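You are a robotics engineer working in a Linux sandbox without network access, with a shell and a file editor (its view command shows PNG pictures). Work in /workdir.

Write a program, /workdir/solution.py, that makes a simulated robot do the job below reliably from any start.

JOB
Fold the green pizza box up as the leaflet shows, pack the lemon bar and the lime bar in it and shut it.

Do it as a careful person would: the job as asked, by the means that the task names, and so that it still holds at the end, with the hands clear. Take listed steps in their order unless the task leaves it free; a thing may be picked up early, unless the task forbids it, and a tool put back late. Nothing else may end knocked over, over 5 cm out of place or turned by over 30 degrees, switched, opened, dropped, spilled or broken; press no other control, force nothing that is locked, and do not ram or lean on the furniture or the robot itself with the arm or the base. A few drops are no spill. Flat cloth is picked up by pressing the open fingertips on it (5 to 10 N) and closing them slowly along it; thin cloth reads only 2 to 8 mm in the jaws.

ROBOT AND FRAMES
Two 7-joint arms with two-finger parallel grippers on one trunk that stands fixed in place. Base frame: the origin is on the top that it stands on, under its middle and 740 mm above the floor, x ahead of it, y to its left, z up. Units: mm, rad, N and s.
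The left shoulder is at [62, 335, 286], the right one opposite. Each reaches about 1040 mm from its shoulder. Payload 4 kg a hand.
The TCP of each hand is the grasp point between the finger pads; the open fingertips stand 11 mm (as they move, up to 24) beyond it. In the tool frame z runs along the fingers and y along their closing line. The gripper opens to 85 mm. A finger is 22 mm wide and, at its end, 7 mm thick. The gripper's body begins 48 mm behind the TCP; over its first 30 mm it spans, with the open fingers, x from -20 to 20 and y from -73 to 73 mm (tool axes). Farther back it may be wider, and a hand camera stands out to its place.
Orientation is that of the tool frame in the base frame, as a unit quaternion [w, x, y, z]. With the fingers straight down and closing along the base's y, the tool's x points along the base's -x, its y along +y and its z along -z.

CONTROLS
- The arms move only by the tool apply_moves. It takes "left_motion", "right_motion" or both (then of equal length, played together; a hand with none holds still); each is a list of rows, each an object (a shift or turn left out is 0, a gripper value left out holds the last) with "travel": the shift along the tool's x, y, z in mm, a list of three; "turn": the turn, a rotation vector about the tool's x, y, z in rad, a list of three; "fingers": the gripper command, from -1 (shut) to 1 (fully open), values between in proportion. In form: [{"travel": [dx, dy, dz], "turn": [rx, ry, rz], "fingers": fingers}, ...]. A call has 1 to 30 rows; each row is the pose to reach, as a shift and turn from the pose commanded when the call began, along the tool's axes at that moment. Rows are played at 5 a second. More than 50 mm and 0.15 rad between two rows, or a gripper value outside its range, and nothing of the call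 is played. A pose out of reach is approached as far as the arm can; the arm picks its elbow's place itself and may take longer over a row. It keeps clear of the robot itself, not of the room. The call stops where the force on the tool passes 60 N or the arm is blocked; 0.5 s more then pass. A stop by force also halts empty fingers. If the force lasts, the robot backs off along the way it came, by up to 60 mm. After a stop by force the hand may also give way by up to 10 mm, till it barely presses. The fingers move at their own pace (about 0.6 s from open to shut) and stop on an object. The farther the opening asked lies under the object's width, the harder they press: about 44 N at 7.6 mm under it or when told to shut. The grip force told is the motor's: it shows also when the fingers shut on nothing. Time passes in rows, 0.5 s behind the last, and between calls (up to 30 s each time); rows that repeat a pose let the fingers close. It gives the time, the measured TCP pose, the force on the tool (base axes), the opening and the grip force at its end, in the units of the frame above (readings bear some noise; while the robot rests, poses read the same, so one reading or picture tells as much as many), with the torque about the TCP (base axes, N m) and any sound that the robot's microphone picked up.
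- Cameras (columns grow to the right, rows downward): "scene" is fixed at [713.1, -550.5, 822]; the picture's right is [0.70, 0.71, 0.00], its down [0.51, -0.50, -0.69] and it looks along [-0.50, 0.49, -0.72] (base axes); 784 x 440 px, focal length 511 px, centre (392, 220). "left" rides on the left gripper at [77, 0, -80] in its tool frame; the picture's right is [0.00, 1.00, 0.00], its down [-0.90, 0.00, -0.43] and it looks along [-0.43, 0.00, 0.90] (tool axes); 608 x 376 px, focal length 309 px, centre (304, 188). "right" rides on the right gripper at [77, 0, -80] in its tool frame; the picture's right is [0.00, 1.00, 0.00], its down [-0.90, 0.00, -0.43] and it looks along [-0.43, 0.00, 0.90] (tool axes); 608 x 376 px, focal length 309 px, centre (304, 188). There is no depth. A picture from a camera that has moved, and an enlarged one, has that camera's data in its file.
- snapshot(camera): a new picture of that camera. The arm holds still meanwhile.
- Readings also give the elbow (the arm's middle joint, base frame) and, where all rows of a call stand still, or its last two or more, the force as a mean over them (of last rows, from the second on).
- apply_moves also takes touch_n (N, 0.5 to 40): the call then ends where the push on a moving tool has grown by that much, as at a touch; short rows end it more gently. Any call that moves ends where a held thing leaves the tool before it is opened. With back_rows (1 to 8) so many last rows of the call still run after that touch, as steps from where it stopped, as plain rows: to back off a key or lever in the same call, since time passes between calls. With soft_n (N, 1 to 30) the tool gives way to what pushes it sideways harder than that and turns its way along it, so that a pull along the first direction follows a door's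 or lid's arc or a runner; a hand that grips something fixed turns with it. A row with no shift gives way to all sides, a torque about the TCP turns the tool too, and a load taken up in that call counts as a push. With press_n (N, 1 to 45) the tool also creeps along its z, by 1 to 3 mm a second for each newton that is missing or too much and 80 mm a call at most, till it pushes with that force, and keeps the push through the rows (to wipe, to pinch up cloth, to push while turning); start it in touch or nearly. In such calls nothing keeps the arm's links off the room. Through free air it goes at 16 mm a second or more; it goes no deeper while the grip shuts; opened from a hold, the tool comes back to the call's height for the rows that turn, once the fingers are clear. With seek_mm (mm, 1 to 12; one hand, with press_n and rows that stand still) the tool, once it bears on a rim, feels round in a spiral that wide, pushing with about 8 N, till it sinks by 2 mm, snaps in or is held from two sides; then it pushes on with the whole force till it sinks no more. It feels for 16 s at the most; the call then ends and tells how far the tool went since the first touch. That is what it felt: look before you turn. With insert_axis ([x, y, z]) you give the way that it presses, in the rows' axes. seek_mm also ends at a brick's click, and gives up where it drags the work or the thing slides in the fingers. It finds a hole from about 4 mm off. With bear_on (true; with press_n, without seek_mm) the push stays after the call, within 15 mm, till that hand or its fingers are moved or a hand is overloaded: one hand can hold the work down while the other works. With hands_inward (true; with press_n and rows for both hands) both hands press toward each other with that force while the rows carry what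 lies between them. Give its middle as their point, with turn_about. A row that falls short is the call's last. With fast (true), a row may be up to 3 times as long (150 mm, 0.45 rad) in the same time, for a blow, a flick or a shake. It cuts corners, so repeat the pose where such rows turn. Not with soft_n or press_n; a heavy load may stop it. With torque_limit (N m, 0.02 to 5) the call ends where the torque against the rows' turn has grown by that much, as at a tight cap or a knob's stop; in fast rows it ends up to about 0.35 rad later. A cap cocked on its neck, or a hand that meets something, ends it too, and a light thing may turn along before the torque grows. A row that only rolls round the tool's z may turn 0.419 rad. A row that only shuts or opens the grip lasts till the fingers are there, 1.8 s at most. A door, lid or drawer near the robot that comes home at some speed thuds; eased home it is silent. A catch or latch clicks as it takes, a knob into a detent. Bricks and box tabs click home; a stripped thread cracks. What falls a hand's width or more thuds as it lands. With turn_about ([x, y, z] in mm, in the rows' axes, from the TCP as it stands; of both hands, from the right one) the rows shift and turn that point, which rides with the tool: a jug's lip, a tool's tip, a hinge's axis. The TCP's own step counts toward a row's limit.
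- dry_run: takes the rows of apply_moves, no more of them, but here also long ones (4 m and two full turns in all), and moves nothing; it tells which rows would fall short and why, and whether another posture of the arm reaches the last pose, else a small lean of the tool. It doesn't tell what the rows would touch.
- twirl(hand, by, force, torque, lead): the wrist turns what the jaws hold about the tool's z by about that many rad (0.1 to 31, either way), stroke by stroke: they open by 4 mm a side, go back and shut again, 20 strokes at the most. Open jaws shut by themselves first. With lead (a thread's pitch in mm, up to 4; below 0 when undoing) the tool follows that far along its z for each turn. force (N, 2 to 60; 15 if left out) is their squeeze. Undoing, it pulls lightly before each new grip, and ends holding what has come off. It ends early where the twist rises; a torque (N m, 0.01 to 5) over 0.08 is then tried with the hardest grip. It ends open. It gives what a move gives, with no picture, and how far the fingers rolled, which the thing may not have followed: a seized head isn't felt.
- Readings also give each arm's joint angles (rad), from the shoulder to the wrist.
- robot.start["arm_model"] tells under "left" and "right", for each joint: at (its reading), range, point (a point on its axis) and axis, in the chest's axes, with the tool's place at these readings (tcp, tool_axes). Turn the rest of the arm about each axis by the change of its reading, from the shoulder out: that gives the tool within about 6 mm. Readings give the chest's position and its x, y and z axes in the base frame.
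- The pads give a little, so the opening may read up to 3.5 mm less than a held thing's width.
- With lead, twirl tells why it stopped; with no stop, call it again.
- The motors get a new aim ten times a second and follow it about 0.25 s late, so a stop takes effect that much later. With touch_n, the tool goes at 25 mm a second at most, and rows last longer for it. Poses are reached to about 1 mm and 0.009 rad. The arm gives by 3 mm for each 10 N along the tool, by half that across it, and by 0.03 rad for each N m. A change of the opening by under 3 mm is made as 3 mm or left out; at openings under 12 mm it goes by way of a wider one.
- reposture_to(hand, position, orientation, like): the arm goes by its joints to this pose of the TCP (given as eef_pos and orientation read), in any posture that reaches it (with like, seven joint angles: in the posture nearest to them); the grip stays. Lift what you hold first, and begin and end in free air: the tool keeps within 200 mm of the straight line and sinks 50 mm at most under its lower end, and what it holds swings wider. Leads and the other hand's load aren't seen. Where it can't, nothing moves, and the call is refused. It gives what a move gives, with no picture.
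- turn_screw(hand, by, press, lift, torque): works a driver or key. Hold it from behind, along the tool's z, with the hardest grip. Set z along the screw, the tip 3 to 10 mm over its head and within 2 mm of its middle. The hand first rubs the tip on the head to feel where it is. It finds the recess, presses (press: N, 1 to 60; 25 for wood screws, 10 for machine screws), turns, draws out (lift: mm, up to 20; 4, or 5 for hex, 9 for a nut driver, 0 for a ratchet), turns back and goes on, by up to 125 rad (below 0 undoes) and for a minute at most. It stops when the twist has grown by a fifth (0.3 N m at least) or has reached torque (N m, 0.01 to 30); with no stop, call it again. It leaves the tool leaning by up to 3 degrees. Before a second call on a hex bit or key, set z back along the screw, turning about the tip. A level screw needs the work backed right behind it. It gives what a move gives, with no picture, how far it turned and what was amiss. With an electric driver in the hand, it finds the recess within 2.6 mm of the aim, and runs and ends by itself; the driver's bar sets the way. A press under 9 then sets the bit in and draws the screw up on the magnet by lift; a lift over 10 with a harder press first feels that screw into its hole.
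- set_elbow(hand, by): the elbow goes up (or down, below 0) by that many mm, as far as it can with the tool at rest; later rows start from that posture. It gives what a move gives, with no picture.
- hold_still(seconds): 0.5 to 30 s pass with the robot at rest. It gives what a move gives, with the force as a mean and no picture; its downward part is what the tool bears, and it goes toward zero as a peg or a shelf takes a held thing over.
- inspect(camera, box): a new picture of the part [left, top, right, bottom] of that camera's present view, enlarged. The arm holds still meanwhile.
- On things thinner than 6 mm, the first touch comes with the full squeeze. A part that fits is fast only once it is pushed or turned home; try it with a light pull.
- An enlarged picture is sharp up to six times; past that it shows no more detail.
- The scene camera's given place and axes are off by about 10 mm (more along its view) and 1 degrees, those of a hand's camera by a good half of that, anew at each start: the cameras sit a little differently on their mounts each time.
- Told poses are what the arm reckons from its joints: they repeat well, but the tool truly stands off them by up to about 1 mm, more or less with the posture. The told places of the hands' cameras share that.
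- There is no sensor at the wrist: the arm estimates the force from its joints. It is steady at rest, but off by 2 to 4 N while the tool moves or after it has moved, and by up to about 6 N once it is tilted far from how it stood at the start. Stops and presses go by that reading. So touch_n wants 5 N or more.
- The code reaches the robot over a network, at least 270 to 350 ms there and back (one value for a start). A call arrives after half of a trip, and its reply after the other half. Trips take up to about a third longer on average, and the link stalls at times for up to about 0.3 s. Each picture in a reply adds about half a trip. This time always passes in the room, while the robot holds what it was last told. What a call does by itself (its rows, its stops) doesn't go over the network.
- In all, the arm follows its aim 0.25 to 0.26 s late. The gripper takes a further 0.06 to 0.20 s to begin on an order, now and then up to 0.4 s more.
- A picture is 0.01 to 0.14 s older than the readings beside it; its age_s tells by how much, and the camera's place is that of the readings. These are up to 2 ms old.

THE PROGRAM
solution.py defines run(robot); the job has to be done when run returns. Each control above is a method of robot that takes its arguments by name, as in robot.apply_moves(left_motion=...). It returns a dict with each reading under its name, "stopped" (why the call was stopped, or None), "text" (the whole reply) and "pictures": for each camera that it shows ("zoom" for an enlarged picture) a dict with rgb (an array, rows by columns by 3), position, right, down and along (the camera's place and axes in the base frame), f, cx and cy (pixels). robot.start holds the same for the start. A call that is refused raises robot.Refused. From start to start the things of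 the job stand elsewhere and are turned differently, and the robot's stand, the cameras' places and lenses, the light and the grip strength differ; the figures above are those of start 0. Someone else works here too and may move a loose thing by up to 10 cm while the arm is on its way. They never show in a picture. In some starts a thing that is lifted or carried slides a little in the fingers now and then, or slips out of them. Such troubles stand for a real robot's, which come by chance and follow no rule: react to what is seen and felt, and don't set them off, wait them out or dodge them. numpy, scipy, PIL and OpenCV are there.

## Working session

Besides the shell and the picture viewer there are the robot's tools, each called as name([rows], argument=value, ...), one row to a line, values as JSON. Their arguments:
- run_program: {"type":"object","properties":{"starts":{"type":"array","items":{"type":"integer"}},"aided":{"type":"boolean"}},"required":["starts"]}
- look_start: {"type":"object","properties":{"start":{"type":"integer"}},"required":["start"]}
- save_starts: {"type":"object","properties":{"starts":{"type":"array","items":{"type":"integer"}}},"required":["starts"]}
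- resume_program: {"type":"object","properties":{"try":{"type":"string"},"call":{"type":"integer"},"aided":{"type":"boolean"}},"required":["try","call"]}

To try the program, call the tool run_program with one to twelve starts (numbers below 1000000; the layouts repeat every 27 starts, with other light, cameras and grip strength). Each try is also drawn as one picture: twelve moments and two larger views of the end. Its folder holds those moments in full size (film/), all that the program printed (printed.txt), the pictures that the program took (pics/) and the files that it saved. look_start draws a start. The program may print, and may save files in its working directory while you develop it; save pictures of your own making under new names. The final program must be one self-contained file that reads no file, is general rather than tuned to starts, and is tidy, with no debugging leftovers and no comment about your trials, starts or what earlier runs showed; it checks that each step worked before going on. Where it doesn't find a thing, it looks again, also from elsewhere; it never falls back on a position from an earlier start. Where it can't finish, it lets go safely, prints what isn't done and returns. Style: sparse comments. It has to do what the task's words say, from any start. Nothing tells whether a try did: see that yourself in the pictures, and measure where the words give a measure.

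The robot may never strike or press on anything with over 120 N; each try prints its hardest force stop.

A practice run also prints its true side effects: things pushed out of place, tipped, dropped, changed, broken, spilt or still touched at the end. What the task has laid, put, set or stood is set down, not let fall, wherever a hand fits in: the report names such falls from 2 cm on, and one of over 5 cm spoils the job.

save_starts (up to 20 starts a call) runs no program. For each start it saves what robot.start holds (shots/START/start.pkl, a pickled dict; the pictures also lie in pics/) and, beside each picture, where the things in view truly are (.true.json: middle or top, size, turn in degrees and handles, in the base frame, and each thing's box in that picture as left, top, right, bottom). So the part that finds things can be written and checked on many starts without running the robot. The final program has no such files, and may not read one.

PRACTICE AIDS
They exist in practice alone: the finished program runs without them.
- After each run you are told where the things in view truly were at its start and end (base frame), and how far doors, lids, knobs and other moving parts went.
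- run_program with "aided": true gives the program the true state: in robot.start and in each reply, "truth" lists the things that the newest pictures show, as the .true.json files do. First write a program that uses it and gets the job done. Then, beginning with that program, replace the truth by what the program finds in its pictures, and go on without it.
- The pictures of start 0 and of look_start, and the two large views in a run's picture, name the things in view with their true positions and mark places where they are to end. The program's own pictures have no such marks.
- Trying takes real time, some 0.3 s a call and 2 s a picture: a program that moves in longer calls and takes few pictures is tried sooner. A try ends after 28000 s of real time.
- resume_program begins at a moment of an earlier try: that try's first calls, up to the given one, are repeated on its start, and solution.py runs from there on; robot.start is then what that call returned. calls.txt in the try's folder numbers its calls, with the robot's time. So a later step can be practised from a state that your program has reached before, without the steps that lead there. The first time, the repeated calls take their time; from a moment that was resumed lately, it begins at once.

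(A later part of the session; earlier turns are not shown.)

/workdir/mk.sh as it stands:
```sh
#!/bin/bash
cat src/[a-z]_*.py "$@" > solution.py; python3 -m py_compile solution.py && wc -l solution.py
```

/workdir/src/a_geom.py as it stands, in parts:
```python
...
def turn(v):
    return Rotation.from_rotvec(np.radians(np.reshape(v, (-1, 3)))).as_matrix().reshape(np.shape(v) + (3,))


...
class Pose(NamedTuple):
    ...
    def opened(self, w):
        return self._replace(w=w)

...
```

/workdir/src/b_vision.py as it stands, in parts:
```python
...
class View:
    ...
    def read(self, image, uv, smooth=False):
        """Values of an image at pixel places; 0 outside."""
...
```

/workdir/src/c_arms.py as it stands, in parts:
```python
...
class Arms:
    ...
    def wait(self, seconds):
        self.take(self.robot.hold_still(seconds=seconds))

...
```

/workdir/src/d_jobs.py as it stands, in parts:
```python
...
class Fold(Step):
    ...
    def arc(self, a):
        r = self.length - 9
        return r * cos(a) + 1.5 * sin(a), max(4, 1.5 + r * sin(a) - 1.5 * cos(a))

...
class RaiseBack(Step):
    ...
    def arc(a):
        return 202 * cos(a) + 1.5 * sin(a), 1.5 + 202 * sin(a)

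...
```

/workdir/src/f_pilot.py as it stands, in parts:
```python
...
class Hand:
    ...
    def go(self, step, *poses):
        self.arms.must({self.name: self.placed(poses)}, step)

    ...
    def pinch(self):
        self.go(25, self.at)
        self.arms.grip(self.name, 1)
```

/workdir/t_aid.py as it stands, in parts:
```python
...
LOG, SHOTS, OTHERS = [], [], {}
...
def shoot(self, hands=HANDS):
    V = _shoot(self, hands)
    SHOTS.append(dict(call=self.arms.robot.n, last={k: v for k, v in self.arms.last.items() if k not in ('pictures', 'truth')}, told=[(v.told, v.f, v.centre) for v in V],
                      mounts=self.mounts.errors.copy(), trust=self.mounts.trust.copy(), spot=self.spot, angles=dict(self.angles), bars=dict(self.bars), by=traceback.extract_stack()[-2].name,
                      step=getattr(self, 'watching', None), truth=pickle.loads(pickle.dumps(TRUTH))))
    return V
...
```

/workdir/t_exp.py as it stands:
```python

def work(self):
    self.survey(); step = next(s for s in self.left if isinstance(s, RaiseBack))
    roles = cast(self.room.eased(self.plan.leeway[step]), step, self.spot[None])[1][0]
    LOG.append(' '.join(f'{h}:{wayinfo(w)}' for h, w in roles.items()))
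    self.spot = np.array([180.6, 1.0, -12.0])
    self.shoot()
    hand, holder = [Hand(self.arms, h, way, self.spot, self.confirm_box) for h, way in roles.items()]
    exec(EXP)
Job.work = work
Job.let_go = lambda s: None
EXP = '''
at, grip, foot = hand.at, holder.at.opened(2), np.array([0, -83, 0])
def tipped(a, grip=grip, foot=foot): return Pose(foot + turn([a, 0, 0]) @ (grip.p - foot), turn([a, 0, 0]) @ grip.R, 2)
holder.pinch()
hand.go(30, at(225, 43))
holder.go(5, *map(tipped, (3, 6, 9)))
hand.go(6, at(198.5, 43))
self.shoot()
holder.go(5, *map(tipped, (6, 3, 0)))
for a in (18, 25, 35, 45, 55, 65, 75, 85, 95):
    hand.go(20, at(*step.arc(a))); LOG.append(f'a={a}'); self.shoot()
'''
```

```bash
cd /workdir && cat src_bak7/d_jobs.py
```

```text
# ---------------------------------------------------------------- the steps of the job, in the box frame

HOVER = 144.0
SIDES, WINGS = ([(kind, sx) for sx in (-1, 1)] for kind in ("side", "wing"))
EARS = [("ear", sx, sy) for sx in (-1, 1) for sy in (-1, 1)]
SIDES_UP = {**dict.fromkeys(SIDES, 92), **dict.fromkeys(EARS, -35)}
EARS_IN = {**dict.fromkeys(SIDES, 89), **dict.fromkeys(EARS, 90)}
TRAY = {**EARS_IN, "front": 90, "rim": 81, "inner": 98}
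LID_READY = {**TRAY, **dict.fromkeys(WINGS, 61), "flap": 100}
OPEN_BOX = {**LID_READY, "back": 40}
SHUT_BOX = {**LID_READY, **dict.fromkeys(WINGS, 88), "back": 90, "lid": 90}
FRONT_FOOT = [(-45, -END_Y, 0), (45, -END_Y, 0)]
HINGES = {name: (-60 if name in EARS else 0, 125) for name in PANELS if name != "floor"}


class Way(NamedTuple):
    """A manner in which one hand can play its part: key poses from hovering on, what the step makes its rows from,
    the line along which it pushes or holds, and the points that have to lie on the table."""
    poses: list
    at: object
    cost: float
    line: float = 0.0
    footing: list = None


def over(pose):
    return pose.raised(max(HOVER - pose.p[2], 50))


def stances(leans):
    """Tool orientations that lean about one of their own axes only, so that the pads bear on a face or an edge."""
    for heading in range(0, 360, 45):
        yield tool(heading), 0.0
        for lean, way in itertools.product(leans, range(0, 360, 90)):
            yield tool(heading, toward(heading + way, lean)), (lean / 20) ** 2


def holders(places, angles, leans=(10, 18)):
    """Ways to press the card onto the table at one of the places (x, y, cost, line)."""
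    walls = cKDTree(box_points(angles, 6))
    for (x, y, cost, line), (R, awkward) in itertools.product(places, stances(leans)):
        q = tip_at(x, y, CARD, R)
        centres, radii = balls_of([q])
        if (walls.query(centres[0, 4:])[0] - radii[4:]).min() > 3:
            yield Way([over(q), q], q, cost + 0.6 * awkward, line, [(x, y, 0)])


class Step:
    """parts: the ways for each hand; shapes: the box as it passes; result: the angles that it should leave;
    relapses: those that it may leave instead; watch: the hinges to look at afterwards, with the ranges to search."""
    result, relapses, watch, seen_from_afar = {}, (), {}, False

    def done(self, angles):
        return True

    def falls_back(self, angles):
        """Whether the stage before has to be done again when this step has failed."""
        return False


class Fold(Step):
    """Lifts a panel by its edge and bends it well past upright, since the crease springs back."""

    def __init__(self, panel, hinge, length, before, bend, least, lines, holds):
        self.name = "folding up the flap" if panel == "flap" else "folding up a " + panel[0]
        self.panel, self.hinge, self.length, self.bend, self.least = panel, hinge, length, bend, least
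        self.ears = [ear for ear in EARS if panel == ("side", ear[1])]
        self.shapes = [{**before, panel: a, **dict.fromkeys(self.ears, b)} for a, b in ((20, 0), (55, 0), (90, -40))]
        self.result = {panel: least + 6, **dict.fromkeys(self.ears, -35)}
        self.watch = {panel: (0, 112), **dict.fromkeys(self.ears, (-60, 5))}
        places = [(*place([u, v, 0], hinge)[:2], abs(v) / 120, v) for u, v in holds]
        self.parts = [list(self.workers(lines)), list(holders(places, {**before, **dict.fromkeys(SIDES, 92)}))]

    def workers(self, lines):
        for v, heading, lean in itertools.product(lines, (0, 180), (0, -10, 10, -19, 19)):
            def at(u, z, v=v, heading=heading, lean=lean):
                R = tool(heading, (np.clip((z - 10 - u) / 3, 0, 10) * (z > 10), lean))
                tip = R @ [-11 * cos(heading), 0, tip_reach(0)]
                return Pose([u, v, z + 6.5 * abs(sin(lean))] - tip, R).placed(self.hinge)
            edge = at(self.length + 5, 0)
            poses = [over(edge), edge, at(self.length - 18, 3), at(*self.arc(80)), at(*self.arc(self.bend))]
            yield Way(poses, at, abs(v) / 150 + abs(lean / 12) ** 3, v, [place([self.length - 22, v, 0], self.hinge)])

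    def arc(self, a):
        r = self.length - 9
        return r * cos(a) + 1.5 * sin(a), max(4, 1.5 + r * sin(a) - 1.5 * cos(a))

    def perform(self, angles, attempt, hand, holder):
        at, length, now = hand.at, self.length, angles.get(self.panel, 0)
        holder.hold(38)
        if now < 45:
            table = hand.feel_table(lambda z: at(length - 18, z)) - 0.4 * attempt
            hand.go(15, at(length - 18, 8), at(length + 5, 8), at(length + 5, table))
            depth = hand.push(lambda d: at(length - d, table), 15 + 1.5 * attempt)
            r = length - depth
            lift = [at(r * cos(a), r * sin(a) + table) for a in (10, 20, 30)]
            hand.go(12, *lift, at(length + 5, 22), at(length + 5, table))
            stroke, bend = [at(r, table), at(r - 1, 6), at(r - 4, 12), at(r - 9, 19)], self.bend
        else:
            hand.go(30, at(length + 5, 27))
            stroke, bend = [], self.bend + (6 if now > 0.8 * self.least else 0)
        hand.go(8, *stroke, *[at(*self.arc(a)) for a in np.linspace(42, bend, 11)])
        hand.arms.wait(5)
        hand.go(20, *[at(*self.arc(a)) for a in np.arange(bend - 25, 60, -25)], at(length - 5, 0.8 * length))

    def done(self, angles):
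        return angles.get(self.panel, 0) >= self.least


class Ear(Step):
    """Sweeps an ear inward with the closed fingers, then sets its side upright again."""

    def __init__(self, panel):
        self.name, self.panel, (_, self.sx, self.sy) = "turning an ear in", panel, panel
        self.shapes = [SIDES_UP, EARS_IN]
        self.result, self.watch = {panel: 90, ("side", self.sx): 89}, {panel: (-60, 125)}
        places = [(-42 * self.sx, 0, 0, 0), (0, -45 * self.sy, 0, 0), (0, 200 if self.sy < 0 else -125, 0.2, 0)]
        self.parts = [list(self.workers()), list(holders(places, EARS_IN, (12,)))]

    def workers(self):
        mirror = np.array([self.sx, self.sy])
        for R, cost in stances((12,)):
            tip, root = (np.array([[x, y, z] for x in (-11, 11) for y in (-half, half)]) @ R[:2].T * mirror
                         for half, z in ((6.5, 0), (14, -34)))
            overhang = [(tip @ toward(a, 1)).min() - (root @ toward(a, 1)).min() for a in (15, 30, 45, 60)]

            def touch(point, normal, z, R=R, tip=tip, root=root):
                pads = np.r_[tip, tip + 0.85 * root.mean(0)]
                return tip_at(*mirror * (point + normal * (CARD / 2 - (pads @ normal).min())), z, R)

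            def at(a, touch=touch):
                point = [81, 78] + toward(a + 90, np.interp(a, [-40, 0], [36, 46]))
                return touch(point, toward(a, 1), np.interp(a, [-10, 60], [15, 25]))

            def push(u, z, touch=touch):
                return touch([SIDE_X + u, 45], toward(0, 1), z)
            poses = [over(at(-62)), at(-62), at(45), at(156), push(18, 63)]
            yield Way(poses, (at, push), cost + np.mean(np.maximum(overhang, 0)) / 3)

    def perform(self, angles, attempt, hand, holder):
        (at, push), now = hand.at, angles.get(self.panel, 0)
        holder.hold(32)
        start, bend = min(now - 27, 45), 155 + (7 if now > 70 else 0)
        hand.go(30, over(at(start)), at(start))
        hand.go(12, *[at(a) for a in np.linspace(start, bend, 14)])
        hand.arms.wait(3)
        hand.go(18, *[at(a) for a in (135, 115, 95, 75, 55)])
        hand.go(25, at(55).raised(45), push(18, 63), push(18, 33))
        hand.go(10, push(-1, 33), push(-1, 33), push(-1, 33), push(18, 33))

    def done(self, angles):
        return angles.get(self.panel, 0) >= 84


class LiftFront(Step):
    """Takes the whole front flap off the table by friction on its side edge."""
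    name, result, watch = "lifting the front wall", {"front": 20}, {"front": (0, 60)}
    shapes = [{**EARS_IN, "front": a} for a in (12, 50)]

    def __init__(self):
        ways = []
        for sx, heading, lean in itertools.product((-1, 1), (0, 180), (0, -8, 8, -14, 14)):
            def at(d, a, z=0.0, sx=sx, R=tool(heading, (0, lean)), edge=-11 * cos(heading)):
                return tip_at(71.6 + d, -END_Y - 92 * cos(a), z + 92 * sin(a), R, edge).mirrored(sx)
            poses = [over(at(8, 0)), at(8, 0), at(-18, 0), at(-6, 50)]
            ways.append(Way(poses, at, (lean / 16) ** 2, 0, [(50 * sx, -170, 0)]))
        self.parts = [ways, list(holders([(0, -10, 0, 0), (0, 30, 0.3, 0)], EARS_IN))]

    def perform(self, angles, attempt, hand, holder):
        at = hand.at
        holder.hold(38)
        table = hand.feel_table(lambda z: at(-18, 0, z)) - 0.4 - 0.3 * attempt
        depth = 6 + attempt
        hand.go(12, at(-18, 0, 7), at(5, 0, 7), at(5, 0, table))
        hand.go(6, at(1 - depth, 0, table))
        hand.go(11, *[at(-depth, a) for a in (10, 20, 35, 50)])
        hand.arms.wait(1.5)
        hand.go(20, at(8, 50))

    def done(self, angles):
        return angles.get("front", 0) >= 13


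class Roll(Step):
    """Stands the front wall up, wipes its rim over and draws the inner wall down against the ears."""
    name, watch = "rolling the front wall over", {"front": (0, 0)}
    relapses = [dict(zip(("front", "rim", "inner"), curl))
                for curl in ((51, 46, 60), (41, 46, 60), (30, 46, 60), (52, 35, 10), (50, 2, 2))]
    result, shapes = {"front": 90, "rim": 75, "inner": 104}, [{**EARS_IN, "front": a} for a in (20, 55)]
    TILT = 5
    ERECT = [(108 * cos(a), 80 * sin(a)) for a in (18, 35, 45, 55, 65, 75, 85)] + [(1.5, 80)]
    WIPE = [(-1.5 * cos(a) - 28 * sin(a), 52.5 + 28 * cos(a) - 1.5 * sin(a)) for a in range(15, 76, 15)] + [(-56, 64)]
    BEND = (-32, 55.5), (-22, 49), (-15, 44), (-9, 39), (-4, 34)
    REBEND = (-12, 52), (-20, 45), (-22, 40), (-15, 38), (-9, 36), (-4, 33)
    SEAT = (-3, 28), (-3, 17), (6, 21), (6, 25), (6, 25), (6, 25), (6, 13)

    def __init__(self):
        ways = []
        for x, heading, lean in itertools.product((-20, 20), (270, 90), (0, -8, 8)):
            def push(u, z, x=x, R=tool(heading, (lean, 0)), edge=11 * sin(heading)):
                return tip_at(x, -END_Y - u, z, R, edge)

            def pull(u, z, x=x, R=tool(heading, (lean, self.TILT)), edge=-11 * sin(heading)):
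                return tip_at(x, -END_Y - u, z - 22 * sin(self.TILT), R, edge)
            poses = [over(push(115, 0)), push(115, 15), push(0, 80), pull(-38, 45), pull(3, 28)]
            ways.append(Way(poses, (push, pull), (lean / 10) ** 2, 0, FRONT_FOOT))
        self.parts = [ways, list(holders([(x, y, 0, 0) for x in (-30, 30) for y in (58, 170)], EARS_IN))]

    def perform(self, angles, attempt, hand, holder):
        push, pull = hand.at
        holder.hold(35)
        if angles.get("inner", 0) > 40:
            # Sprung back: the finger presses just behind the rim and takes the wall along by friction.
            arc = [(90, angles["front"]), (51, angles["front"]), (51.5, 62), (53, 74), (54, 84), (55, 92)]
            above, *course = [push(r * cos(a + 12), 1.5 + r * sin(a + 12)) for r, a in arc]
            hand.go(30, over(above), above)
            hand.go(4, *course, push(-26, 55.5), *[pull(u, z) for u, z in self.REBEND])
        else:
            hand.go(30, push(115, 15))
            hand.go(10, *[push(u, z) for u, z in self.ERECT])
            hand.go(6, *[push(u, z) for u, z in self.WIPE])
            hand.go(4, *[pull(u, z) for u, z in self.BEND])
        hand.go(4, *[pull(u, z) for u, z in self.SEAT])
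        hand.arms.wait(3)
        hand.go(10, pull(-20, 20), pull(-38, 48))

    def done(self, angles):
        return angles["front"] > 80

    def falls_back(self, angles):
        return angles["front"] < 12


class Lock(Step):
    """Presses on the rim till both tabs have clicked into their slots."""
    name, result, shapes = "locking the front wall", {name: TRAY[name] for name in Roll.result}, [TRAY]
    relapses = Roll.relapses[:3]

    def __init__(self):
        ways = []
        for R, cost in stances((10,)):
            def at(x, z, R=R):
                return tip_at(x, 5 - END_Y, z, R)
            if abs(R[1, 2]) < 0.01:
                ways.append(Way([over(at(0, 50)), at(-40, 50), at(40, 50)], at, cost, 0, FRONT_FOOT))
        self.parts, self.clicks, self.rounds = [ways], 0, 0

    def perform(self, angles, attempt, hand):
        for x in (0, -40, 40):
            hand.go(30, hand.at(x, 64))
            for z in range(52, 36, -3):
                self.clicks = hand.arms.heard.count("click")
                if self.clicks > 1 or hand.force()[2] > 30:
                    break
                hand.go(4, hand.at(x, z))
            hand.go(12, hand.at(x, 64))
            if self.clicks > 1:
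                break
        self.rounds += 1

    def done(self, angles):
        return self.clicks > 1 or self.clicks > 0 and self.rounds > 1

    def falls_back(self, angles):
        return self.rounds > 0


@functools.cache
def pinches(wall):
    """Ways to hold a standing wall between the pads."""
    hinge = (0, 3.5 - END_Y, -90) if wall == "front" else (SIDE_X * wall[1], 0, 90 - 90 * wall[1])
    ways = []
    for v, heading, lean in itertools.product((-42, 0, 42), (90, 270), (0, -10, 10, -20, 20)):
        q = Pose(np.array([0, v, 43.0]), tool(heading, (0, lean)), 30).placed(hinge)
        ways.append(Way([over(q), q], q, abs(v) / 200 + (lean / 22) ** 2))
    return ways


class RaiseBack(Step):
    """One hand tips the tray so that the other gets behind the lid's end and swings lid and back wall up."""
    name, result, watch = "raising the back wall", {"back": 40}, {"back": (0, 70)}
    seen_from_afar = True
    shapes = [{**LID_READY, "back": a} for a in (8, 30, 60, 90)]

    def __init__(self):
        ways = []
        for x, heading, lean in itertools.product((-20, 20), (90, 270), (0, -8, 8, -16, 16)):
            def at(u, z, x=x, R=tool(heading, (lean, 12)), edge=-11 * sin(heading)):
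                return Pose(np.array([x, END_Y + u, z]) - R @ [edge, 0, tip_reach(0) - 14], R)
            poses = [over(at(225, 43)), at(225, 43), at(*self.arc(50)), at(*self.arc(95))]
            ways.append(Way(poses, at, (lean / 20) ** 2))
        self.parts = [ways, pinches("front")]

    @staticmethod
    def arc(a):
        return 202 * cos(a) + 1.5 * sin(a), 1.5 + 202 * sin(a)

    def perform(self, angles, attempt, hand, holder):
        at, grip, foot = hand.at, holder.at.opened(2), np.array([0, -83, 0])
        tipped = lambda a: Pose(foot + turn([a, 0, 0]) @ (grip.p - foot), turn([a, 0, 0]) @ grip.R, 2)
        holder.pinch()
        hand.go(30, at(225, 43))
        holder.go(5, *map(tipped, (3, 6, 9)))
        hand.go(6, at(198.5 - 1.5 * attempt, 43))
        holder.go(5, *map(tipped, (6, 3, 0)))
        hand.go(20, *[at(*self.arc(a)) for a in (18, 25, 35, 45, 55, 65, 75, 85, 95)])
        hand.arms.wait(5)
        hand.go(20, *[at(*self.arc(a)) for a in range(80, 29, -10)], at(215, 100))

    def done(self, angles):
        return angles.get("back", 0) > 25


def bar_grip(lean, along=0):
    """A way to hold a bar by its long sides, in its own frame."""
    q = tip_at(along - 11 * sin(lean), 0, 5 - 2 * abs(sin(lean)), tool(0, (lean, 0)), w=46).opened(66)
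    return Way([over(q), q], q, (lean / 22) ** 2 + (along / 50) ** 2)


def grip_strain(things, pose, spots):
    centres, radii = balls_of([pose])
    gap = things.query(place_all(centres[0], spots), distance_upper_bound=80)[0] - radii
    return strain(gap[:, 4:].min(1), 10) + strain(gap[:, :4].min(1) + 6, 6)


def pinned(spots):
    """No end of cost where a bar reaches under one of the robot's feet, so that it can't be lifted."""
    return strain(trunk_gap(place_all(bar_points(12), spots)).min(1), 1)


BAR_GRIPS = [bar_grip(lean) for lean in (0, -10, 10, -20, 20, -32, 32, -45)]
TUG_GRIPS = [bar_grip(lean, along) for lean in range(-35, 36, 7) for along in (-40, -20, 0, 20, 40)]


class Pack(Step):
    """Sets a bar down in the tray; ways has each grip twice, half a turn apart."""
    name, shapes = "packing the bars", [OPEN_BOX]

    def __init__(self, y):
        self.slot, box = np.array([0, y, 0.0]), cKDTree(box_points(OPEN_BOX, 8))

        def placed(way, turned):
            poses = [q.opened(54).raised(CARD).placed((0, y, turned)) for q in way.poses]
            return way._replace(poses=poses, cost=way.cost + grip_strain(box, poses[1], np.zeros((1, 3)))[0] / 2)
        self.ways = [[placed(way, turned) for turned in (0, 180)] for way in BAR_GRIPS]
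        self.parts = [sum(self.ways, [])]

    def spot(self, box):
        return np.r_[place(self.slot, box)[:2], box[2]]

    def holds(self, box, bar):
        corners = unplace(place(bar_points(200), bar), box) - self.slot
        return (abs(corners[:, :2]) < [SIDE_X, BAR[1] / 2 + 16]).all()


def lid_point(back, lid, along, inward):
    """y and z of a point given along the lid from its hinge and inward from its plane."""
    return [END_Y, CARD / 2] + toward(back, WALL) + toward(back + lid, along) + toward(back + lid + 90, inward)


class LowerLid(Step):
    """Both hands squeeze the wings inward and carry the lid by them till they stick between the sides."""
    name, watch = "bringing the lid down", {"back": (30, 100), "lid": (0, 92)}
    result, seen_from_afar = {"back": 88, "lid": 60, **dict.fromkeys(WINGS, 88)}, True
    shapes = [{**LID_READY, "back": a, "lid": b} for a, b in ((40, 0), (70, 0), (90, 40))]
    COURSE = ((50, 0, 0), (60, 0, 0), (70, 0, 0), (80, 5, 0), (88, 10, 0), (90, 20, 0), (90, 28, 5), (90, 36, 10),
              (90, 44, 12), (90, 52, 12), (90, 60, 12), (90, 68, 12), (90, 76, 12))

    def __init__(self):
        self.parts = [list(self.squeezers(sx)) for sx in (-1, 1)]

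    def squeezers(self, sx):
        for heading, lean in itertools.product((0, 180), (0, -10, 10)):
            def at(x, back, lid, ahead=0, R=tool(heading, (12, lean)), edge=-11 * cos(heading)):
                y, z = lid_point(back, lid, 122, 24)
                return Pose(np.array([x, y - ahead, z]) - R @ [edge, 0, tip_reach(0)], R).mirrored(sx)
            poses = [at(110, 40, 0).raised(55), at(110, 40, 0), at(66, 40, 0), at(66, 70, 0), at(66, 90, 20),
                     at(66, 90, 48, 12), at(66, 90, 76, 12), at(95, 90, 76, 12)]
            yield Way(poses, at, (lean / 5) ** 2)

    def perform(self, angles, attempt, *hands):
        def both(step, *course):
            hands[0].together(hands[1], step, *([hand.at(*point) for point in course] for hand in hands))

        back, lid = angles["back"], angles.get("lid", 0)
        both(30, (110, back, lid))
        both(8, (66, back, lid))
        both(11, *[(66, *point) for point in self.COURSE if point[0] + point[1] > back + lid + 4])
        hands[0].arms.wait(5)
        both(8, (95, *self.COURSE[-1]))

    def done(self, angles):
        return angles.get("back", 0) + angles.get("lid", 0) > 135


class PressLid(Step):
    """Presses the lid home with one finger."""
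    name, watch, shapes = "shutting the lid", {"lid": (20, 95)}, [SHUT_BOX]
    result, seen_from_afar = {name: SHUT_BOX[name] for name in ("back", "lid", *WINGS)}, True

    def __init__(self):
        ways = []
        for R, cost in stances((12,)):
            def at(a, R=R):
                y, z = lid_point(90, a, 122, -CARD / 2)
                return tip_at(0, y, z + 8 * cos(a), R)
            ways.append(Way([at(40).raised(20), at(60), at(92)], at, cost))
        self.parts = [ways]

    def perform(self, angles, attempt, hand):
        hand.touch(18, 8, *map(hand.at, (50, 62, 70, 76, 82, 87, 90, 92)))
        hand.arms.wait(5)
        hand.go(6, hand.pose().raised(12))

    def done(self, angles):
        return angles.get("back", 0) + angles.get("lid", 0) > 174

    def falls_back(self, angles):
        return angles.get("back", 0) + angles.get("lid", 0) < 135


def stages():
    """The leaflet's order; the steps of one stage may come in any order."""
    sides = [Fold(("side", sx), (SIDE_X * sx, 0, 90 - 90 * sx), WALL, {}, bend=165, least=86, lines=(-50, 0, 50),
                  holds=[(-121, -50), (-121, 0), (-121, 50), (-85, -62), (-85, 62)]) for sx in (-1, 1)]
    wings = [Fold(("wing", sx), (LID_X * sx, 215, 90 - 90 * sx), FLAP, TRAY, bend=110, least=52,
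                  lines=sx * np.array([-20, 8, 35]), holds=[(-112, -45), (-112, 0), (-112, 45)]) for sx in (-1, 1)]
    flap = Fold("flap", (0, FLAP_Y, 90), FLAP, {**LID_READY, "flap": 0}, bend=175, least=96, lines=(-35, 0, 35),
                holds=[(-110, -35), (-110, 0), (-110, 35)])
    return [sides, [Ear(ear) for ear in EARS], [LiftFront()], [Roll()], [Lock()], wings, [flap],
            [RaiseBack()], [Pack(44)], [Pack(-19)], [LowerLid()], [PressLid()]]
```

```bash
cd /workdir && cat src_bak7/f_pilot.py
```

```text
# ---------------------------------------------------------------- finding ways through the room

def polar(hand, pose):
    """The wrist's bearing and distance from the shoulder, height, roll, lean: moves in these keep joints in range."""
    _, wrist, roll, _ = arm_shape(hand, pose.p, pose.R)
    d = wrist - shoulder(hand)
    return np.r_[angle_of(d[0], d[1]), norm(d[:2]), pose.p[2], roll, stance(pose.R)[1]]


def polar_course(hand, corners):
    """Places and orientations of the rows that lead through polar corners."""
    course = []
    for a, b in zip(corners, corners[1:]):
        d, out = b - a, max(a[1], b[1]) + 120
        swing = np.radians(abs(d[0])) * out + abs(d[1]) + np.radians(norm(d[4:])) * WRIST
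        n = int(np.ceil(max(np.hypot(swing, d[2]) / 44, (abs(d[0] + d[3]) + norm(d[4:])) / 7.6)))
        course += [a + d * k / n for k in range(1, n + 1)]
    course = np.array(course or corners[-1:])
    R = tool(course[:, 0] + course[:, 3], course[:, 4:])
    return np.c_[shoulder(hand)[:2] + toward(course[:, 0], course[:, 1]).T + WRIST * R[:, :2, 2], course[:, 2]], R


def sweep(hand, a, b):
    return [Pose(p, R, b.w) for p, R in zip(*polar_course(hand, [polar(hand, a), polar(hand, b)]))]


def arrays(poses):
    return np.array([q.p for q in poses]), np.array([q.R for q in poses]), max(q.w for q in poses)


def bodies(hand, poses):
    return body(hand, *arrays(poses))


def perches(room, hand):
    """Poses well above the table from which a hand can look on or keep out of the way."""
    bearing, out, z, roll = np.mgrid[-108:109:12, 130:500:60, 240:331:90, -135:136:45].reshape(4, -1)
    p, R = np.c_[shoulder(hand)[:2] + toward(bearing, out).T, z], tool(bearing + roll)
    balls, radii, slack, _ = body(hand, p, R, 0)
    usable = (slack > 25) & ((room.gap(balls) - radii).min(1) > 30)
    return p[usable], R[usable], balls[usable], radii


class Flight:
    """A search for the legs that take the hands to their goals one at a time. A state gives each hand's polar place."""

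    def __init__(self, pilot, start, goals, free, berth=0):
        self.pilot, self.movers, self.berth, self.chance = pilot, sorted({*goals, *free}), berth, pilot.chance
        ends = start, {**start, **goals}
        self.w = {h: max(end[h].w for end in ends) for h in HANDS}
        self.start, self.end = ({h: tuple(polar(h, end[h])) for h in HANDS} for end in ends)
        self.funnels = {h: [(end[h].p, np.maximum([[-30], [-150]], self.gaps(h, *arrays([end[h]])[:2], state) - 3))
                            for end, state in zip(ends, (self.start, self.end))] for h in HANDS}

    def body(self, hand, p, R):
        balls, radii, slack, _ = body(hand, p, R, self.w[hand])
        load = self.pilot.load.get(hand, np.zeros((0, 3)))
        balls = np.concatenate([balls, p[:, None] + load @ R.swapaxes(1, 2)], 1)
        return balls, np.r_[radii, np.zeros(len(load))], slack

    def gaps(self, hand, p, R, state):
        """Room between the arm and the things, and between the arms, at each pose; none beyond the joints' range."""
        balls, radii, slack = self.body(hand, p, R)
        other, sizes, _ = self.body(OTHER[hand], *polar_course(OTHER[hand], np.array([state[OTHER[hand]]])))
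        swell = 8 + self.berth / 2
        apart = ball_gap(balls, radii + swell * (radii > 50), other, sizes + swell * (sizes > 50)) - 6
        gap = np.minimum(self.pilot.room.gap(balls), self.pilot.things.query(balls, distance_upper_bound=110)[0])
        return np.array([np.where(slack > -4, (gap - radii).min(1), -99), apart])

    def leg(self, hand, state, goal, lifts):
        best, loaded = (np.inf, None), hand in self.pilot.load
        for lift in (None, *lifts):
            corners = np.array([state[hand], state[hand], goal, goal])
            corners[1:3, 2] = corners[1:3, 2] if lift is None else corners[:, 2].max() + lift
            p, R = polar_course(hand, corners)
            cost = 0.08 * len(p) + 0.3 * cramped(hand, p, R).sum() + loaded * p[:, 2].max() / 80
            if cost < best[0]:
                gaps = self.gaps(hand, p, R, state)
                least = np.min([np.minimum(6, gap + norm(p - end) / [[20], [8]]) for end, gap in self.funnels[hand]], 0)
                if (gaps > least).all():
                    cost += (np.clip(1 - gaps.min(0) / (16 if loaded else 35), 0, 1) ** 2).sum()
                    best = min(best, (cost, (hand, p, R)), key=first)
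        return best

    def legs(self, a, b, lifts=()):
        options = []
        for order in itertools.permutations(h for h in HANDS if a[h] != b[h]):
            state, total, legs = dict(a), 0, []
            for hand in order:
                cost, leg = self.leg(hand, state, b[hand], lifts) if total < np.inf else (total, None)
                state[hand], total, legs = b[hand], total + cost, legs + [leg]
            options.append((total, legs))
        return min(options, key=first)

    def wander(self, state, carry_low):
        hand = self.chance.choice(self.movers)
        corners = np.array([self.start[hand], self.end[hand], state[hand]])
        via = corners[self.chance.integers(3, size=6), range(6)] + self.chance.normal(0, [22, 110, 0, 25, 3, 3])
        low = carry_low and hand in self.pilot.load
        via[2] = self.chance.choice([90, 120, 160, 200] if low else [HOVER, HOVER, 240, 330, 400])
        return {**state, hand: tuple(via)}

    def search(self):
        """Tries the direct courses; if they are blocked or tight, grows chains of random states from both ends."""
        best, trees = self.legs(self.start, self.end, (0, 30, 60, 110, 180)), ([[self.start]], [[self.end]])
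        for k in range(1500):
            if best[0] < 7 + k / 25:
                break
            grown, other = trees[k % 2], trees[1 - k % 2]
            chain = min((grown[i] for i in self.chance.integers(len(grown), size=2)), key=len)
            chain = chain + [self.wander(chain[-1], k < 700)]
            if self.legs(*chain[-2:])[0] < np.inf:
                grown.append(chain)
                for far in (other[0], other[self.chance.integers(len(other))]):
                    if self.legs(chain[-1], far[-1])[0] < np.inf:
                        states = (chain + far[::-1])[::-1 if k % 2 else 1]
                        costs, legs = zip(*map(self.legs, states, states[1:]))
                        best = min(best, (sum(costs), sum(legs, [])), key=first)
        if best[0] == np.inf:
            raise NoWay("there is no clear way for the hands")
        return best[1]


class Pilot:
    """Moves the hands between the things; load holds the points of a carried bar in the tool frame."""

    def __init__(self, arms, room):
        self.arms, self.room, self.things, self.load = arms, room, None, {}
        self.perches, self.chance = {h: perches(room, h) for h in HANDS}, np.random.default_rng(1)

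    def perch(self, hand, sight=None, busy=(), elsewhere=False):
        """A pose nearby, or elsewhere, that sees the points of sight and is clear of the other hand's busy poses."""
        p, R, balls, radii = self.perches[hand]
        now = self.arms.aim[hand]
        roll = arm_shape(hand, p, R)[2] - arm_shape(hand, now.p, now.R)[2]
        cost = (norm(p - now.p) + 3 * abs(roll)) / 2500 + 0.8 * cramped(hand, p, R)
        cost += np.maximum(-SIDE[hand] * p[:, 1], 0) / 200
        cost += elsewhere * 1.5 * np.exp(-(norm(p - now.p) + 2 * abs(roll)) / 150)
        if sight is None:
            cost += abs(SIDE[hand] * p[:, 1] - 520) / 300 + abs(p[:, 0] - 380) / 600 - p[:, 2] / 600
        else:
            seen = ((sight - p[:, None]) @ R - LENS) @ turn([0, -LENS_TILT, 0])
            up, across = seen[..., 0] / seen[..., 2], seen[..., 1] / seen[..., 2]
            cost += p[:, 2] / 900 - 2 * ((abs(across) < 0.92) & (up < 0.57) & (up > -0.15)).mean(1)
        other, best = bodies(OTHER[hand], busy)[:2] if busy else None, (np.inf, 0)
        for k in np.argsort(cost):
            if cost[k] > best[0]:
                break
            crowding = 3 * strain(ball_gap(balls[k], radii, *other).min() - 10, 70) if busy else 0
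            best = min(best, (cost[k] + crowding, k))
        if best[0] == np.inf:
            raise NoWay("one hand finds no place clear of the other")
        return Pose(p[best[1]], R[best[1]], now.w if hand in self.load else 0)

    def bring(self, goals, free=HANDS):
        """Takes the hands to their goals; free hands may be sent out of the way, or aside to be untwisted."""
        self.fly(goals, free)
        twisted = [h for h in goals if h in free and self.arms.twisted(h)]
        if twisted:
            self.fly({h: self.perch(h) for h in free}, free)
            for h in twisted:
                self.arms.reposture(h, self.arms.aim[h])
            self.fly(goals, free)

    def fly(self, goals, free):
        """The elbows stray on the way; where the robot finds the arms too close, they are given a wider berth."""
        for berth in (0, 25, 50, 75):
            if self.follow(Flight(self, self.arms.aim, goals, free, berth).search(), goals):
                return
        raise NoWay("the arms are in each other's way")

    def follow(self, legs, goals):
        widths = {h: q.w for h, q in {**self.arms.aim, **goals}.items()}
        legs = [(h, [Pose(*row, widths[h]) for row in zip(p, R)]) for h, p, R in legs]
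        while legs:
            batch = dict([legs.pop(0)])
            if legs and legs[0][0] not in batch and self.apart(dict([*batch.items(), legs[0]])):
                batch.update([legs.pop(0)])
            batch = evened(batch)
            for k in range(0, max(map(len, batch.values())), 28):
                rows = {h: r[k:k + 28] for h, r in batch.items()}
                if not self.arms.reaches(rows):
                    self.mend_elbows(30)
                    if not self.arms.reaches(rows):
                        return False
                self.arms.must(rows, 48, carrying=bool(self.load))
            self.mend_elbows(80)
        self.arms.settle(goals)
        return True

    def mend_elbows(self, slack):
        for hand in HANDS:
            if hand not in self.load:
                self.arms.mend_elbow(hand, slack)

    @staticmethod
    def apart(rows):
        left, right = (bodies(h, evened(rows)[h]) for h in HANDS)
        gaps = ball_gap(*left[:2], *right[:2])
        return gaps.min() > min(45, gaps[0] - 3, gaps[-1] - 3)


class Hand:
    """One hand in its part of a step; it takes and gives poses in the box's frame."""

    def __init__(self, arms, name, way, spot, confirm_box):
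        self.arms, self.name, self.at, self.spot, self.confirm_box = arms, name, way.at, spot, confirm_box

    def placed(self, poses):
        return [q.placed(self.spot) for q in poses]

    def go(self, step, *poses):
        self.arms.must({self.name: self.placed(poses)}, step)

    def together(self, other, step, poses, other_poses):
        self.arms.must({self.name: self.placed(poses), other.name: self.placed(other_poses)}, step)

    def touch(self, force, step, *poses):
        self.arms.play({self.name: between([self.arms.aim[self.name], *self.placed(poses)], step)}, touch_n=force)

    def pose(self):
        p, R, _ = self.arms.pose(self.name)
        return Pose(unplace(p, self.spot), yaw(-self.spot[2]) @ R, self.arms.aim[self.name].w)

    def force(self):
        return self.arms.force(self.name) @ yaw(self.spot[2])

    def ease_onto(self, pose, depth):
        rows = between([self.arms.aim[self.name], *self.placed([pose.raised(7)])], 28)
        self.arms.must({self.name: rows + between(self.placed([pose.raised(7), pose.raised(-depth)]), 6)}, 30)

    def hold(self, force):
        self.ease_onto(self.at, 6)
        self.arms.bear_on(self.name, force)
        self.confirm_box()

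    def feel_table(self, at):
        """The height to ask for so that the fingertip just clears the table, felt on the card."""
        self.ease_onto(at(CARD), 4.5)
        return self.pose().p[2] - at(CARD - 0.4).p[2] + 0.2

    def push(self, at, force):
        """How deep to aim for that force."""
        idle, outward, depth = self.force(), at(0).p - at(1).p, 7.0
        for _ in range(4):
            self.go(6, at(depth))
            lack = force - (self.force() - idle) @ outward
            depth += np.clip(lack / 1.5, 0, 6)
            if lack < 3:
                break
        return depth

    def pinch(self):
        self.go(25, self.at)
        self.arms.grip(self.name, 1)
```

```bash
cd /workdir && cat t68.py | head -30; python3 t68.py 2>&1 | head -c 6000
```

```text
import glob, re, numpy as np
rows=[]
for d in sorted(glob.glob('runs/10[0-7]_*')+glob.glob('runs/09[1-9]_*')):
    try: L=open(d+'/log.txt').read()
    except Exception: continue
    m=re.search(r'DO (LEEWAY )?RaiseBack try0 box\((\S+) (\S+) (\S+)\) (left|right):\(([^)]*)\) (h\S+ l\([^)]*\))',L)
    if not m: continue
    blk=L[m.start():]; blk=blk[:blk.find('SEE RaiseBack')]; ls=blk.split('\n'); h=m.group(5)[0]
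    k=[i for i,l in enumerate(ls) if re.search(r'\|%s\*1[5-9] p\(\S+ \S+ 2[01]\d\)'%h,l)]
    if not k: continue
    k=k[-1]; F=lambda l,h:np.array(re.search(r'\|%s[^|]*?F\(([^)]*)\)'%h,l).group(1).split(),float)
    y=np.radians(float(m.group(4))); ey=np.array([-np.sin(y),np.cos(y),0]); o='r' if h=='l' else 'l'
    f=[round(float((F(ls[i],h)-F(ls[i],o))@ey/2)) for i in (k-3,k-2,k-1)]
    lid=max([int(v) for v in re.findall(r'lid=(\d+)',blk)] or [0])
    rows.append((f[2]-f[0],f,lid,d[5:],int(d.split('start')[1])%27,m.group(6).split()[0],m.group(7)))
rows.sort(reverse=True)
for r in rows[:22]: print(*r)
print(len(rows),np.percentile([r[0] for r in rows],[0,10,50,90,100]))
print([r[:4] for r in rows if r[2]>11])
print([r[:4] for r in rows if 'l(8 ' in r[-1]])
9 [0, 7, 9] 48 107_start1152 18 21 h90 l(8 12)
7 [1, 7, 8] 27 096_start153 18 21 h90 l(8 12)
5 [-1, 4, 4] 10 103_start1109 2 22 h90 l(16 12)
5 [-1, 2, 4] 12 105_start1050 24 -21 h90 l(-8 12)
4 [0, 4, 4] 11 096_start141 6 -21 h90 l(-8 12)
4 [-1, 2, 3] 10 096_start146 11 -21 h90 l(-8 12)
4 [-2, 3, 2] 11 103_start1014 15 21 h90 l(8 12)
4 [-2, 2, 2] 10 105_start1029 3 -22 h90 l(-16 12)
4 [-2, 2, 2] 10 103_start1111 4 -21 h90 l(-8 12)
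4 [-2, 1, 2] 10 094_start131 23 22 h90 l(16 12)
3 [1, 4, 4] 10 094_start108 0 -22 h90 l(-16 12)
3 [0, 6, 3] 11 094_start125 17 22 h-90 l(16 12)
3 [0, 4, 3] 15 107_start1142 8 -21 h90 l(-8 12)
3 [0, 4, 3] 10 105_start1043 17 22 h-90 l(16 12)
3 [0, 3, 3] 10 094_start124 16 20 h-90 l(0 12)
3 [0, 3, 3] 10 094_start100 19 18 h90 l(-16 12)
3 [-1, 4, 2] 10 107_start1147 13 -21 h90 l(-8 12)
3 [-1, 4, 2] 10 105_start1109 2 22 h90 l(16 12)
3 [-1, 4, 2] 10 105_start1047 21 -22 h-90 l(-16 12)
3 [-1, 4, 2] 10 094_start110 2 22 h90 l(16 12)
3 [-1, 3, 2] 10 107_start1143 9 -22 h-90 l(-16 12)
3 [-1, 2, 2] 11 107_start1134 0 -22 h90 l(-16 12)
67 [0.  0.6 2.  4.  9. ]
[(9, [0, 7, 9], 48, '107_start1152'), (7, [1, 7, 8], 27, '096_start153'), (5, [-1, 2, 4], 12, '105_start1050'), (3, [0, 4, 3], 15, '107_start1142'), (2, [1, 4, 3], 13, '091_start113'), (1, [0, 2, 1], 12, '094_start138'), (0, [2, 6, 2], 12, '103_start1001')]
[(9, [0, 7, 9], 48, '107_start1152'), (7, [1, 7, 8], 27, '096_start153'), (4, [-2, 3, 2], 11, '103_start1014'), (1, [0, 2, 1], 10, '094_start123'), (0, [1, 5, 1], 10, '091_start123')]
```

```bash
cd /workdir && diff src_bak7/d_jobs.py src/d_jobs.py | head -80; diff src_bak7/g_job.py src/g_job.py | head -80; for f in a_geom b_vision c_arms e_plan f_pilot; do diff src_bak7/$f.py src/$f.py | head -20; done; ls runs/110_start1152 runs/110_start1152/pics | head -60
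```

```text
12a13
> JAMMED = {"back": 27, "lid": 22}
52,53c53,55
<     relapses: those that it may leave instead; watch: the hinges to look at afterwards, with the ranges to search."""
<     result, relapses, watch, seen_from_afar = {}, (), {}, False
---
>     relapses: those that it may leave instead; watch: the hinges to look at afterwards, with the ranges to search;
>     remedy: it is only done when the step after it falls back."""
>     result, relapses, watch, seen_from_afar, remedy = {}, (), {}, False, False
280a283,293
> class Straighten(Step):
>     """Pinches a side upright; where it leans in, its ear rests on the back crease and can jam it."""
>     name, shapes, remedy = "setting a side upright", [{**LID_READY, **JAMMED}], True
> 
>     def __init__(self, side):
>         self.result, self.parts = {side: 90}, [pinches(side)]
> 
>     def perform(self, angles, attempt, hand):
>         hand.pinch()
> 
> 
283,284c296,297
<     name, result, watch = "raising the back wall", {"back": 40}, {"back": (0, 70)}
<     seen_from_afar = True
---
>     name, result, watch = "raising the back wall", {"back": 40}, {"back": (0, 70), "lid": (0, 50)}
>     relapses, seen_from_afar = (JAMMED,), True
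313c326,329
<         return angles.get("back", 0) > 25
---
>         return angles.get("back", 0) > 31
> 
>     def falls_back(self, angles):
>         return angles.get("lid", 0) > 12
433c449
<             [RaiseBack()], [Pack(44)], [Pack(-19)], [LowerLid()], [PressLid()]]
---
>             [Straighten(side) for side in SIDES], [RaiseBack()], [Pack(44)], [Pack(-19)], [LowerLid()], [PressLid()]]
33c33,34
<         self.left, self.tries = frozenset(itertools.chain(*self.order)), collections.Counter()
---
>         self.left = frozenset(step for stage in self.order for step in stage if not step.remedy)
>         self.tries = collections.Counter()
243c244
<         if self.angles.get("lid", 0) > 20:
---
>         if self.angles.get("back", 0) + self.angles.get("lid", 0) > 75:
runs/110_start1152:
calls.txt
film
film.png
log.txt
pics
printed.txt
room.pkl
shots.pkl
solution.py

runs/110_start1152/pics:
422_right.json
422_right.png
423_left.json
423_left.png
425_right.json
425_right.png
431_left.json
431_left.png
432_right.json
432_right.png
435_left.json
435_left.png
436_right.json
436_right.png
438_left.json
438_left.png
439_right.json
439_right.png
441_left.json
441_left.png
442_right.json
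442_right.png
444_left.json
444_left.png
445_right.json
445_right.png
447_left.json
447_left.png
448_right.json
448_right.png
450_left.json
450_left.png
451_right.json
451_right.png
453_left.json
453_left.png
454_right.json
454_right.png
456_left.json
456_left.png
457_right.json
457_right.png
459_left.json
459_left.png
460_right.json
460_right.png
```

```bash
cd /workdir && python3 -c "
from PIL import Image
fs=['431_left','432_right','435_left','436_right','441_left','442_right']
ims=[Image.open(f'runs/110_start1152/pics/{f}.png').convert('RGB') for f in fs]
W,H=ims[0].size
m=Image.new('RGB',(2*W,3*H))
for i,im in enumerate(ims): m.paste(im,((i%2)*W,(i//2)*H))
m.save('v/m110.png')"
```

```text
(no output)
```

View /workdir/v/m110.png

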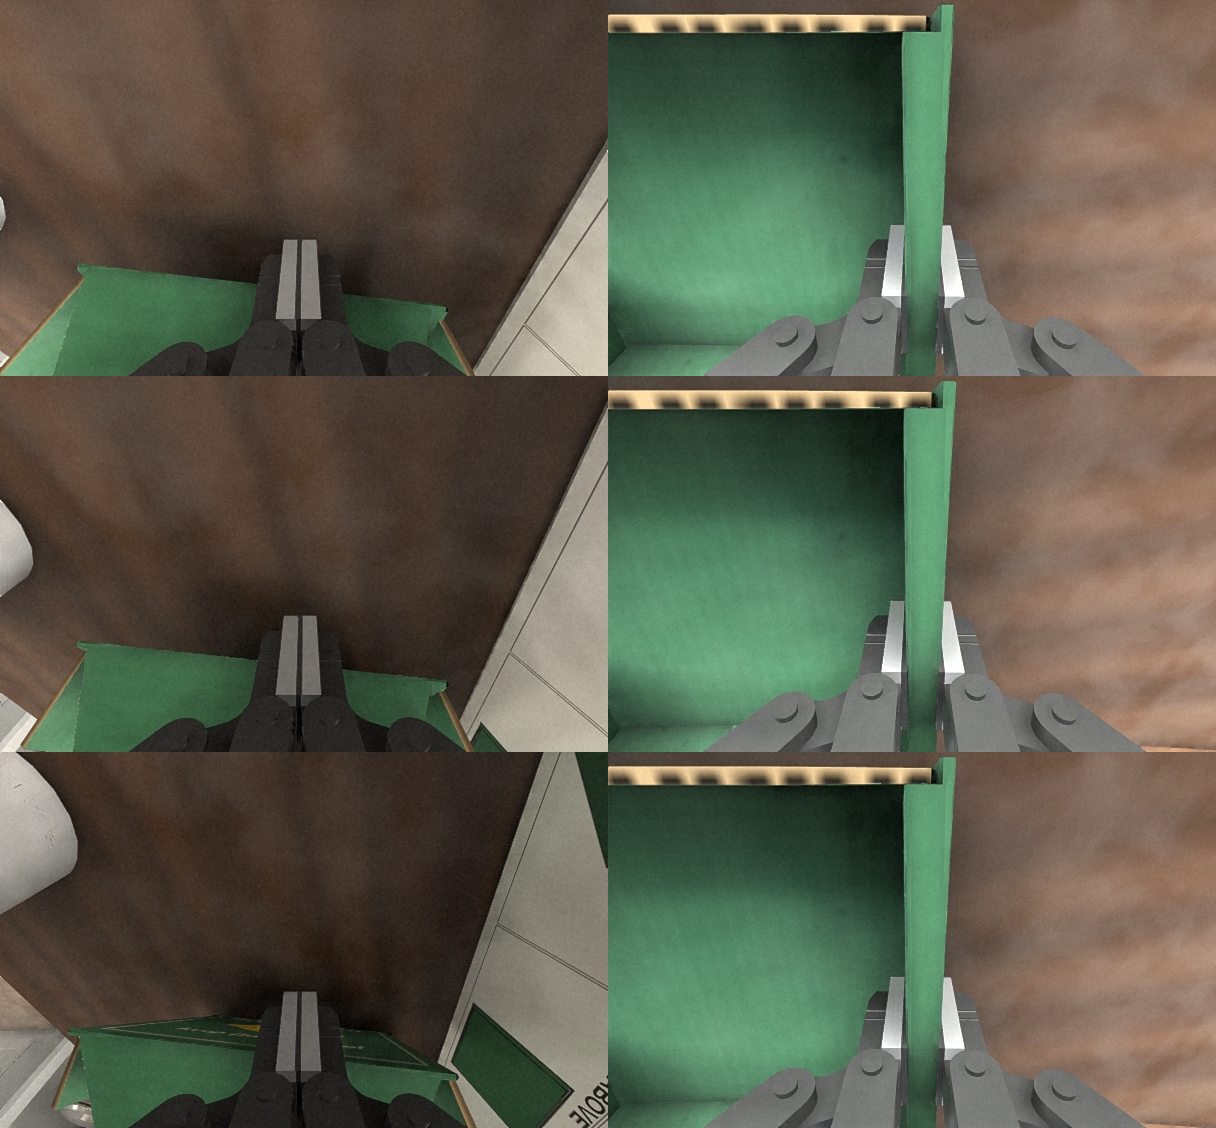

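```bash
cd /workdir && cp src_bak7/*.py src/ && python3 - <<'E'
s=open('t_exp.py').read()
head=s[:s.index("EXP = '''")]
open('t_exp.py','w').write(head+"""EXP = '''
at, grip, foot = hand.at, holder.at.opened(2), np.array([0, -83, 0])
def tipped(a, grip=grip, foot=foot): return Pose(foot + turn([a, 0, 0]) @ (grip.p - foot), turn([a, 0, 0]) @ grip.R, 2)
holder.pinch()
hand.go(30, at(225, 43))
holder.go(5, *map(tipped, (3, 6, 9)))
hand.go(6, at(198.5, 43))
hand.go(6, at(210, 43))
holder.go(5, *map(tipped, (12,)))
hand.go(6, at(198.5, 43))
holder.go(5, *map(tipped, (9, 6, 3, 0)))
for a in (18, 25, 35, 45, 55, 65, 75, 85, 95):
    hand.go(20, at(*step.arc(a))); LOG.append(f'a={a}')
hand.arms.wait(5)
hand.go(20, *[at(*step.arc(a)) for a in range(80, 29, -10)], at(215, 100))
self.shoot()
'''
""")
E
head -c 300 t_res.py; echo; tail -c 900 t_res.py; ./mk.sh t_aid.py t_res.py t_exp.py
```

```text
import base64, zlib
ALL = pickle.loads(zlib.decompress(base64.b64decode(b'eJztfQucHFWdbnU6yUSMTATRuCI9K94Vua5GvWqUmG7EXdS4EdTdZX3AAAbCNSQxD4ma0BUjBK65gjI+QZK913XR3ausuoKKTGFAEF0Td10JgqRCgMCKmQ4TmE6mp+rW968653Sdqequfk31tP/v95vvX9V16rzPdx51qsac+fmz5xiETUNnFrb2vRbYNHTKttmXrlq/ct3aoW3PX7n+0tUfe+V5F65as
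room'], open('room.pkl', 'wb'))
    self.room = Room.__new__(Room); self.room.table = ST['room']['table']; self.room.build(ST['room']['height'], np.unpackbits(ST['room']['free'], axis=2).astype(bool))
    self.mounts.errors, self.mounts.trust, self.spot, self.angles, self.bars = (ST[k] for k in ('mounts', 'trust', 'spot', 'angles', 'bars'))
    steps = list(itertools.chain(*self.order)); k = [type(s).__name__ + (short(s.panel) if hasattr(s, 'panel') else '') for s in steps].index(ST['stage'])
    self.left = frozenset(steps[k:]); step = steps[k]
    for h in HANDS: self.arms.aim[h] = self.arms.aim[h].opened(0 if self.arms.pose(h).w < 3 else round(self.arms.pose(h).w))
    self.plan, self.pilot = Plan(self.room, self.spot, self.order), Pilot(self.arms, self.room)
    self.unchecked = Step(); self.plan.reckon(self.bars.values()); self.note_things()
    exec(ST['snip'])
Job.survey = survey
2407 solution.py
```

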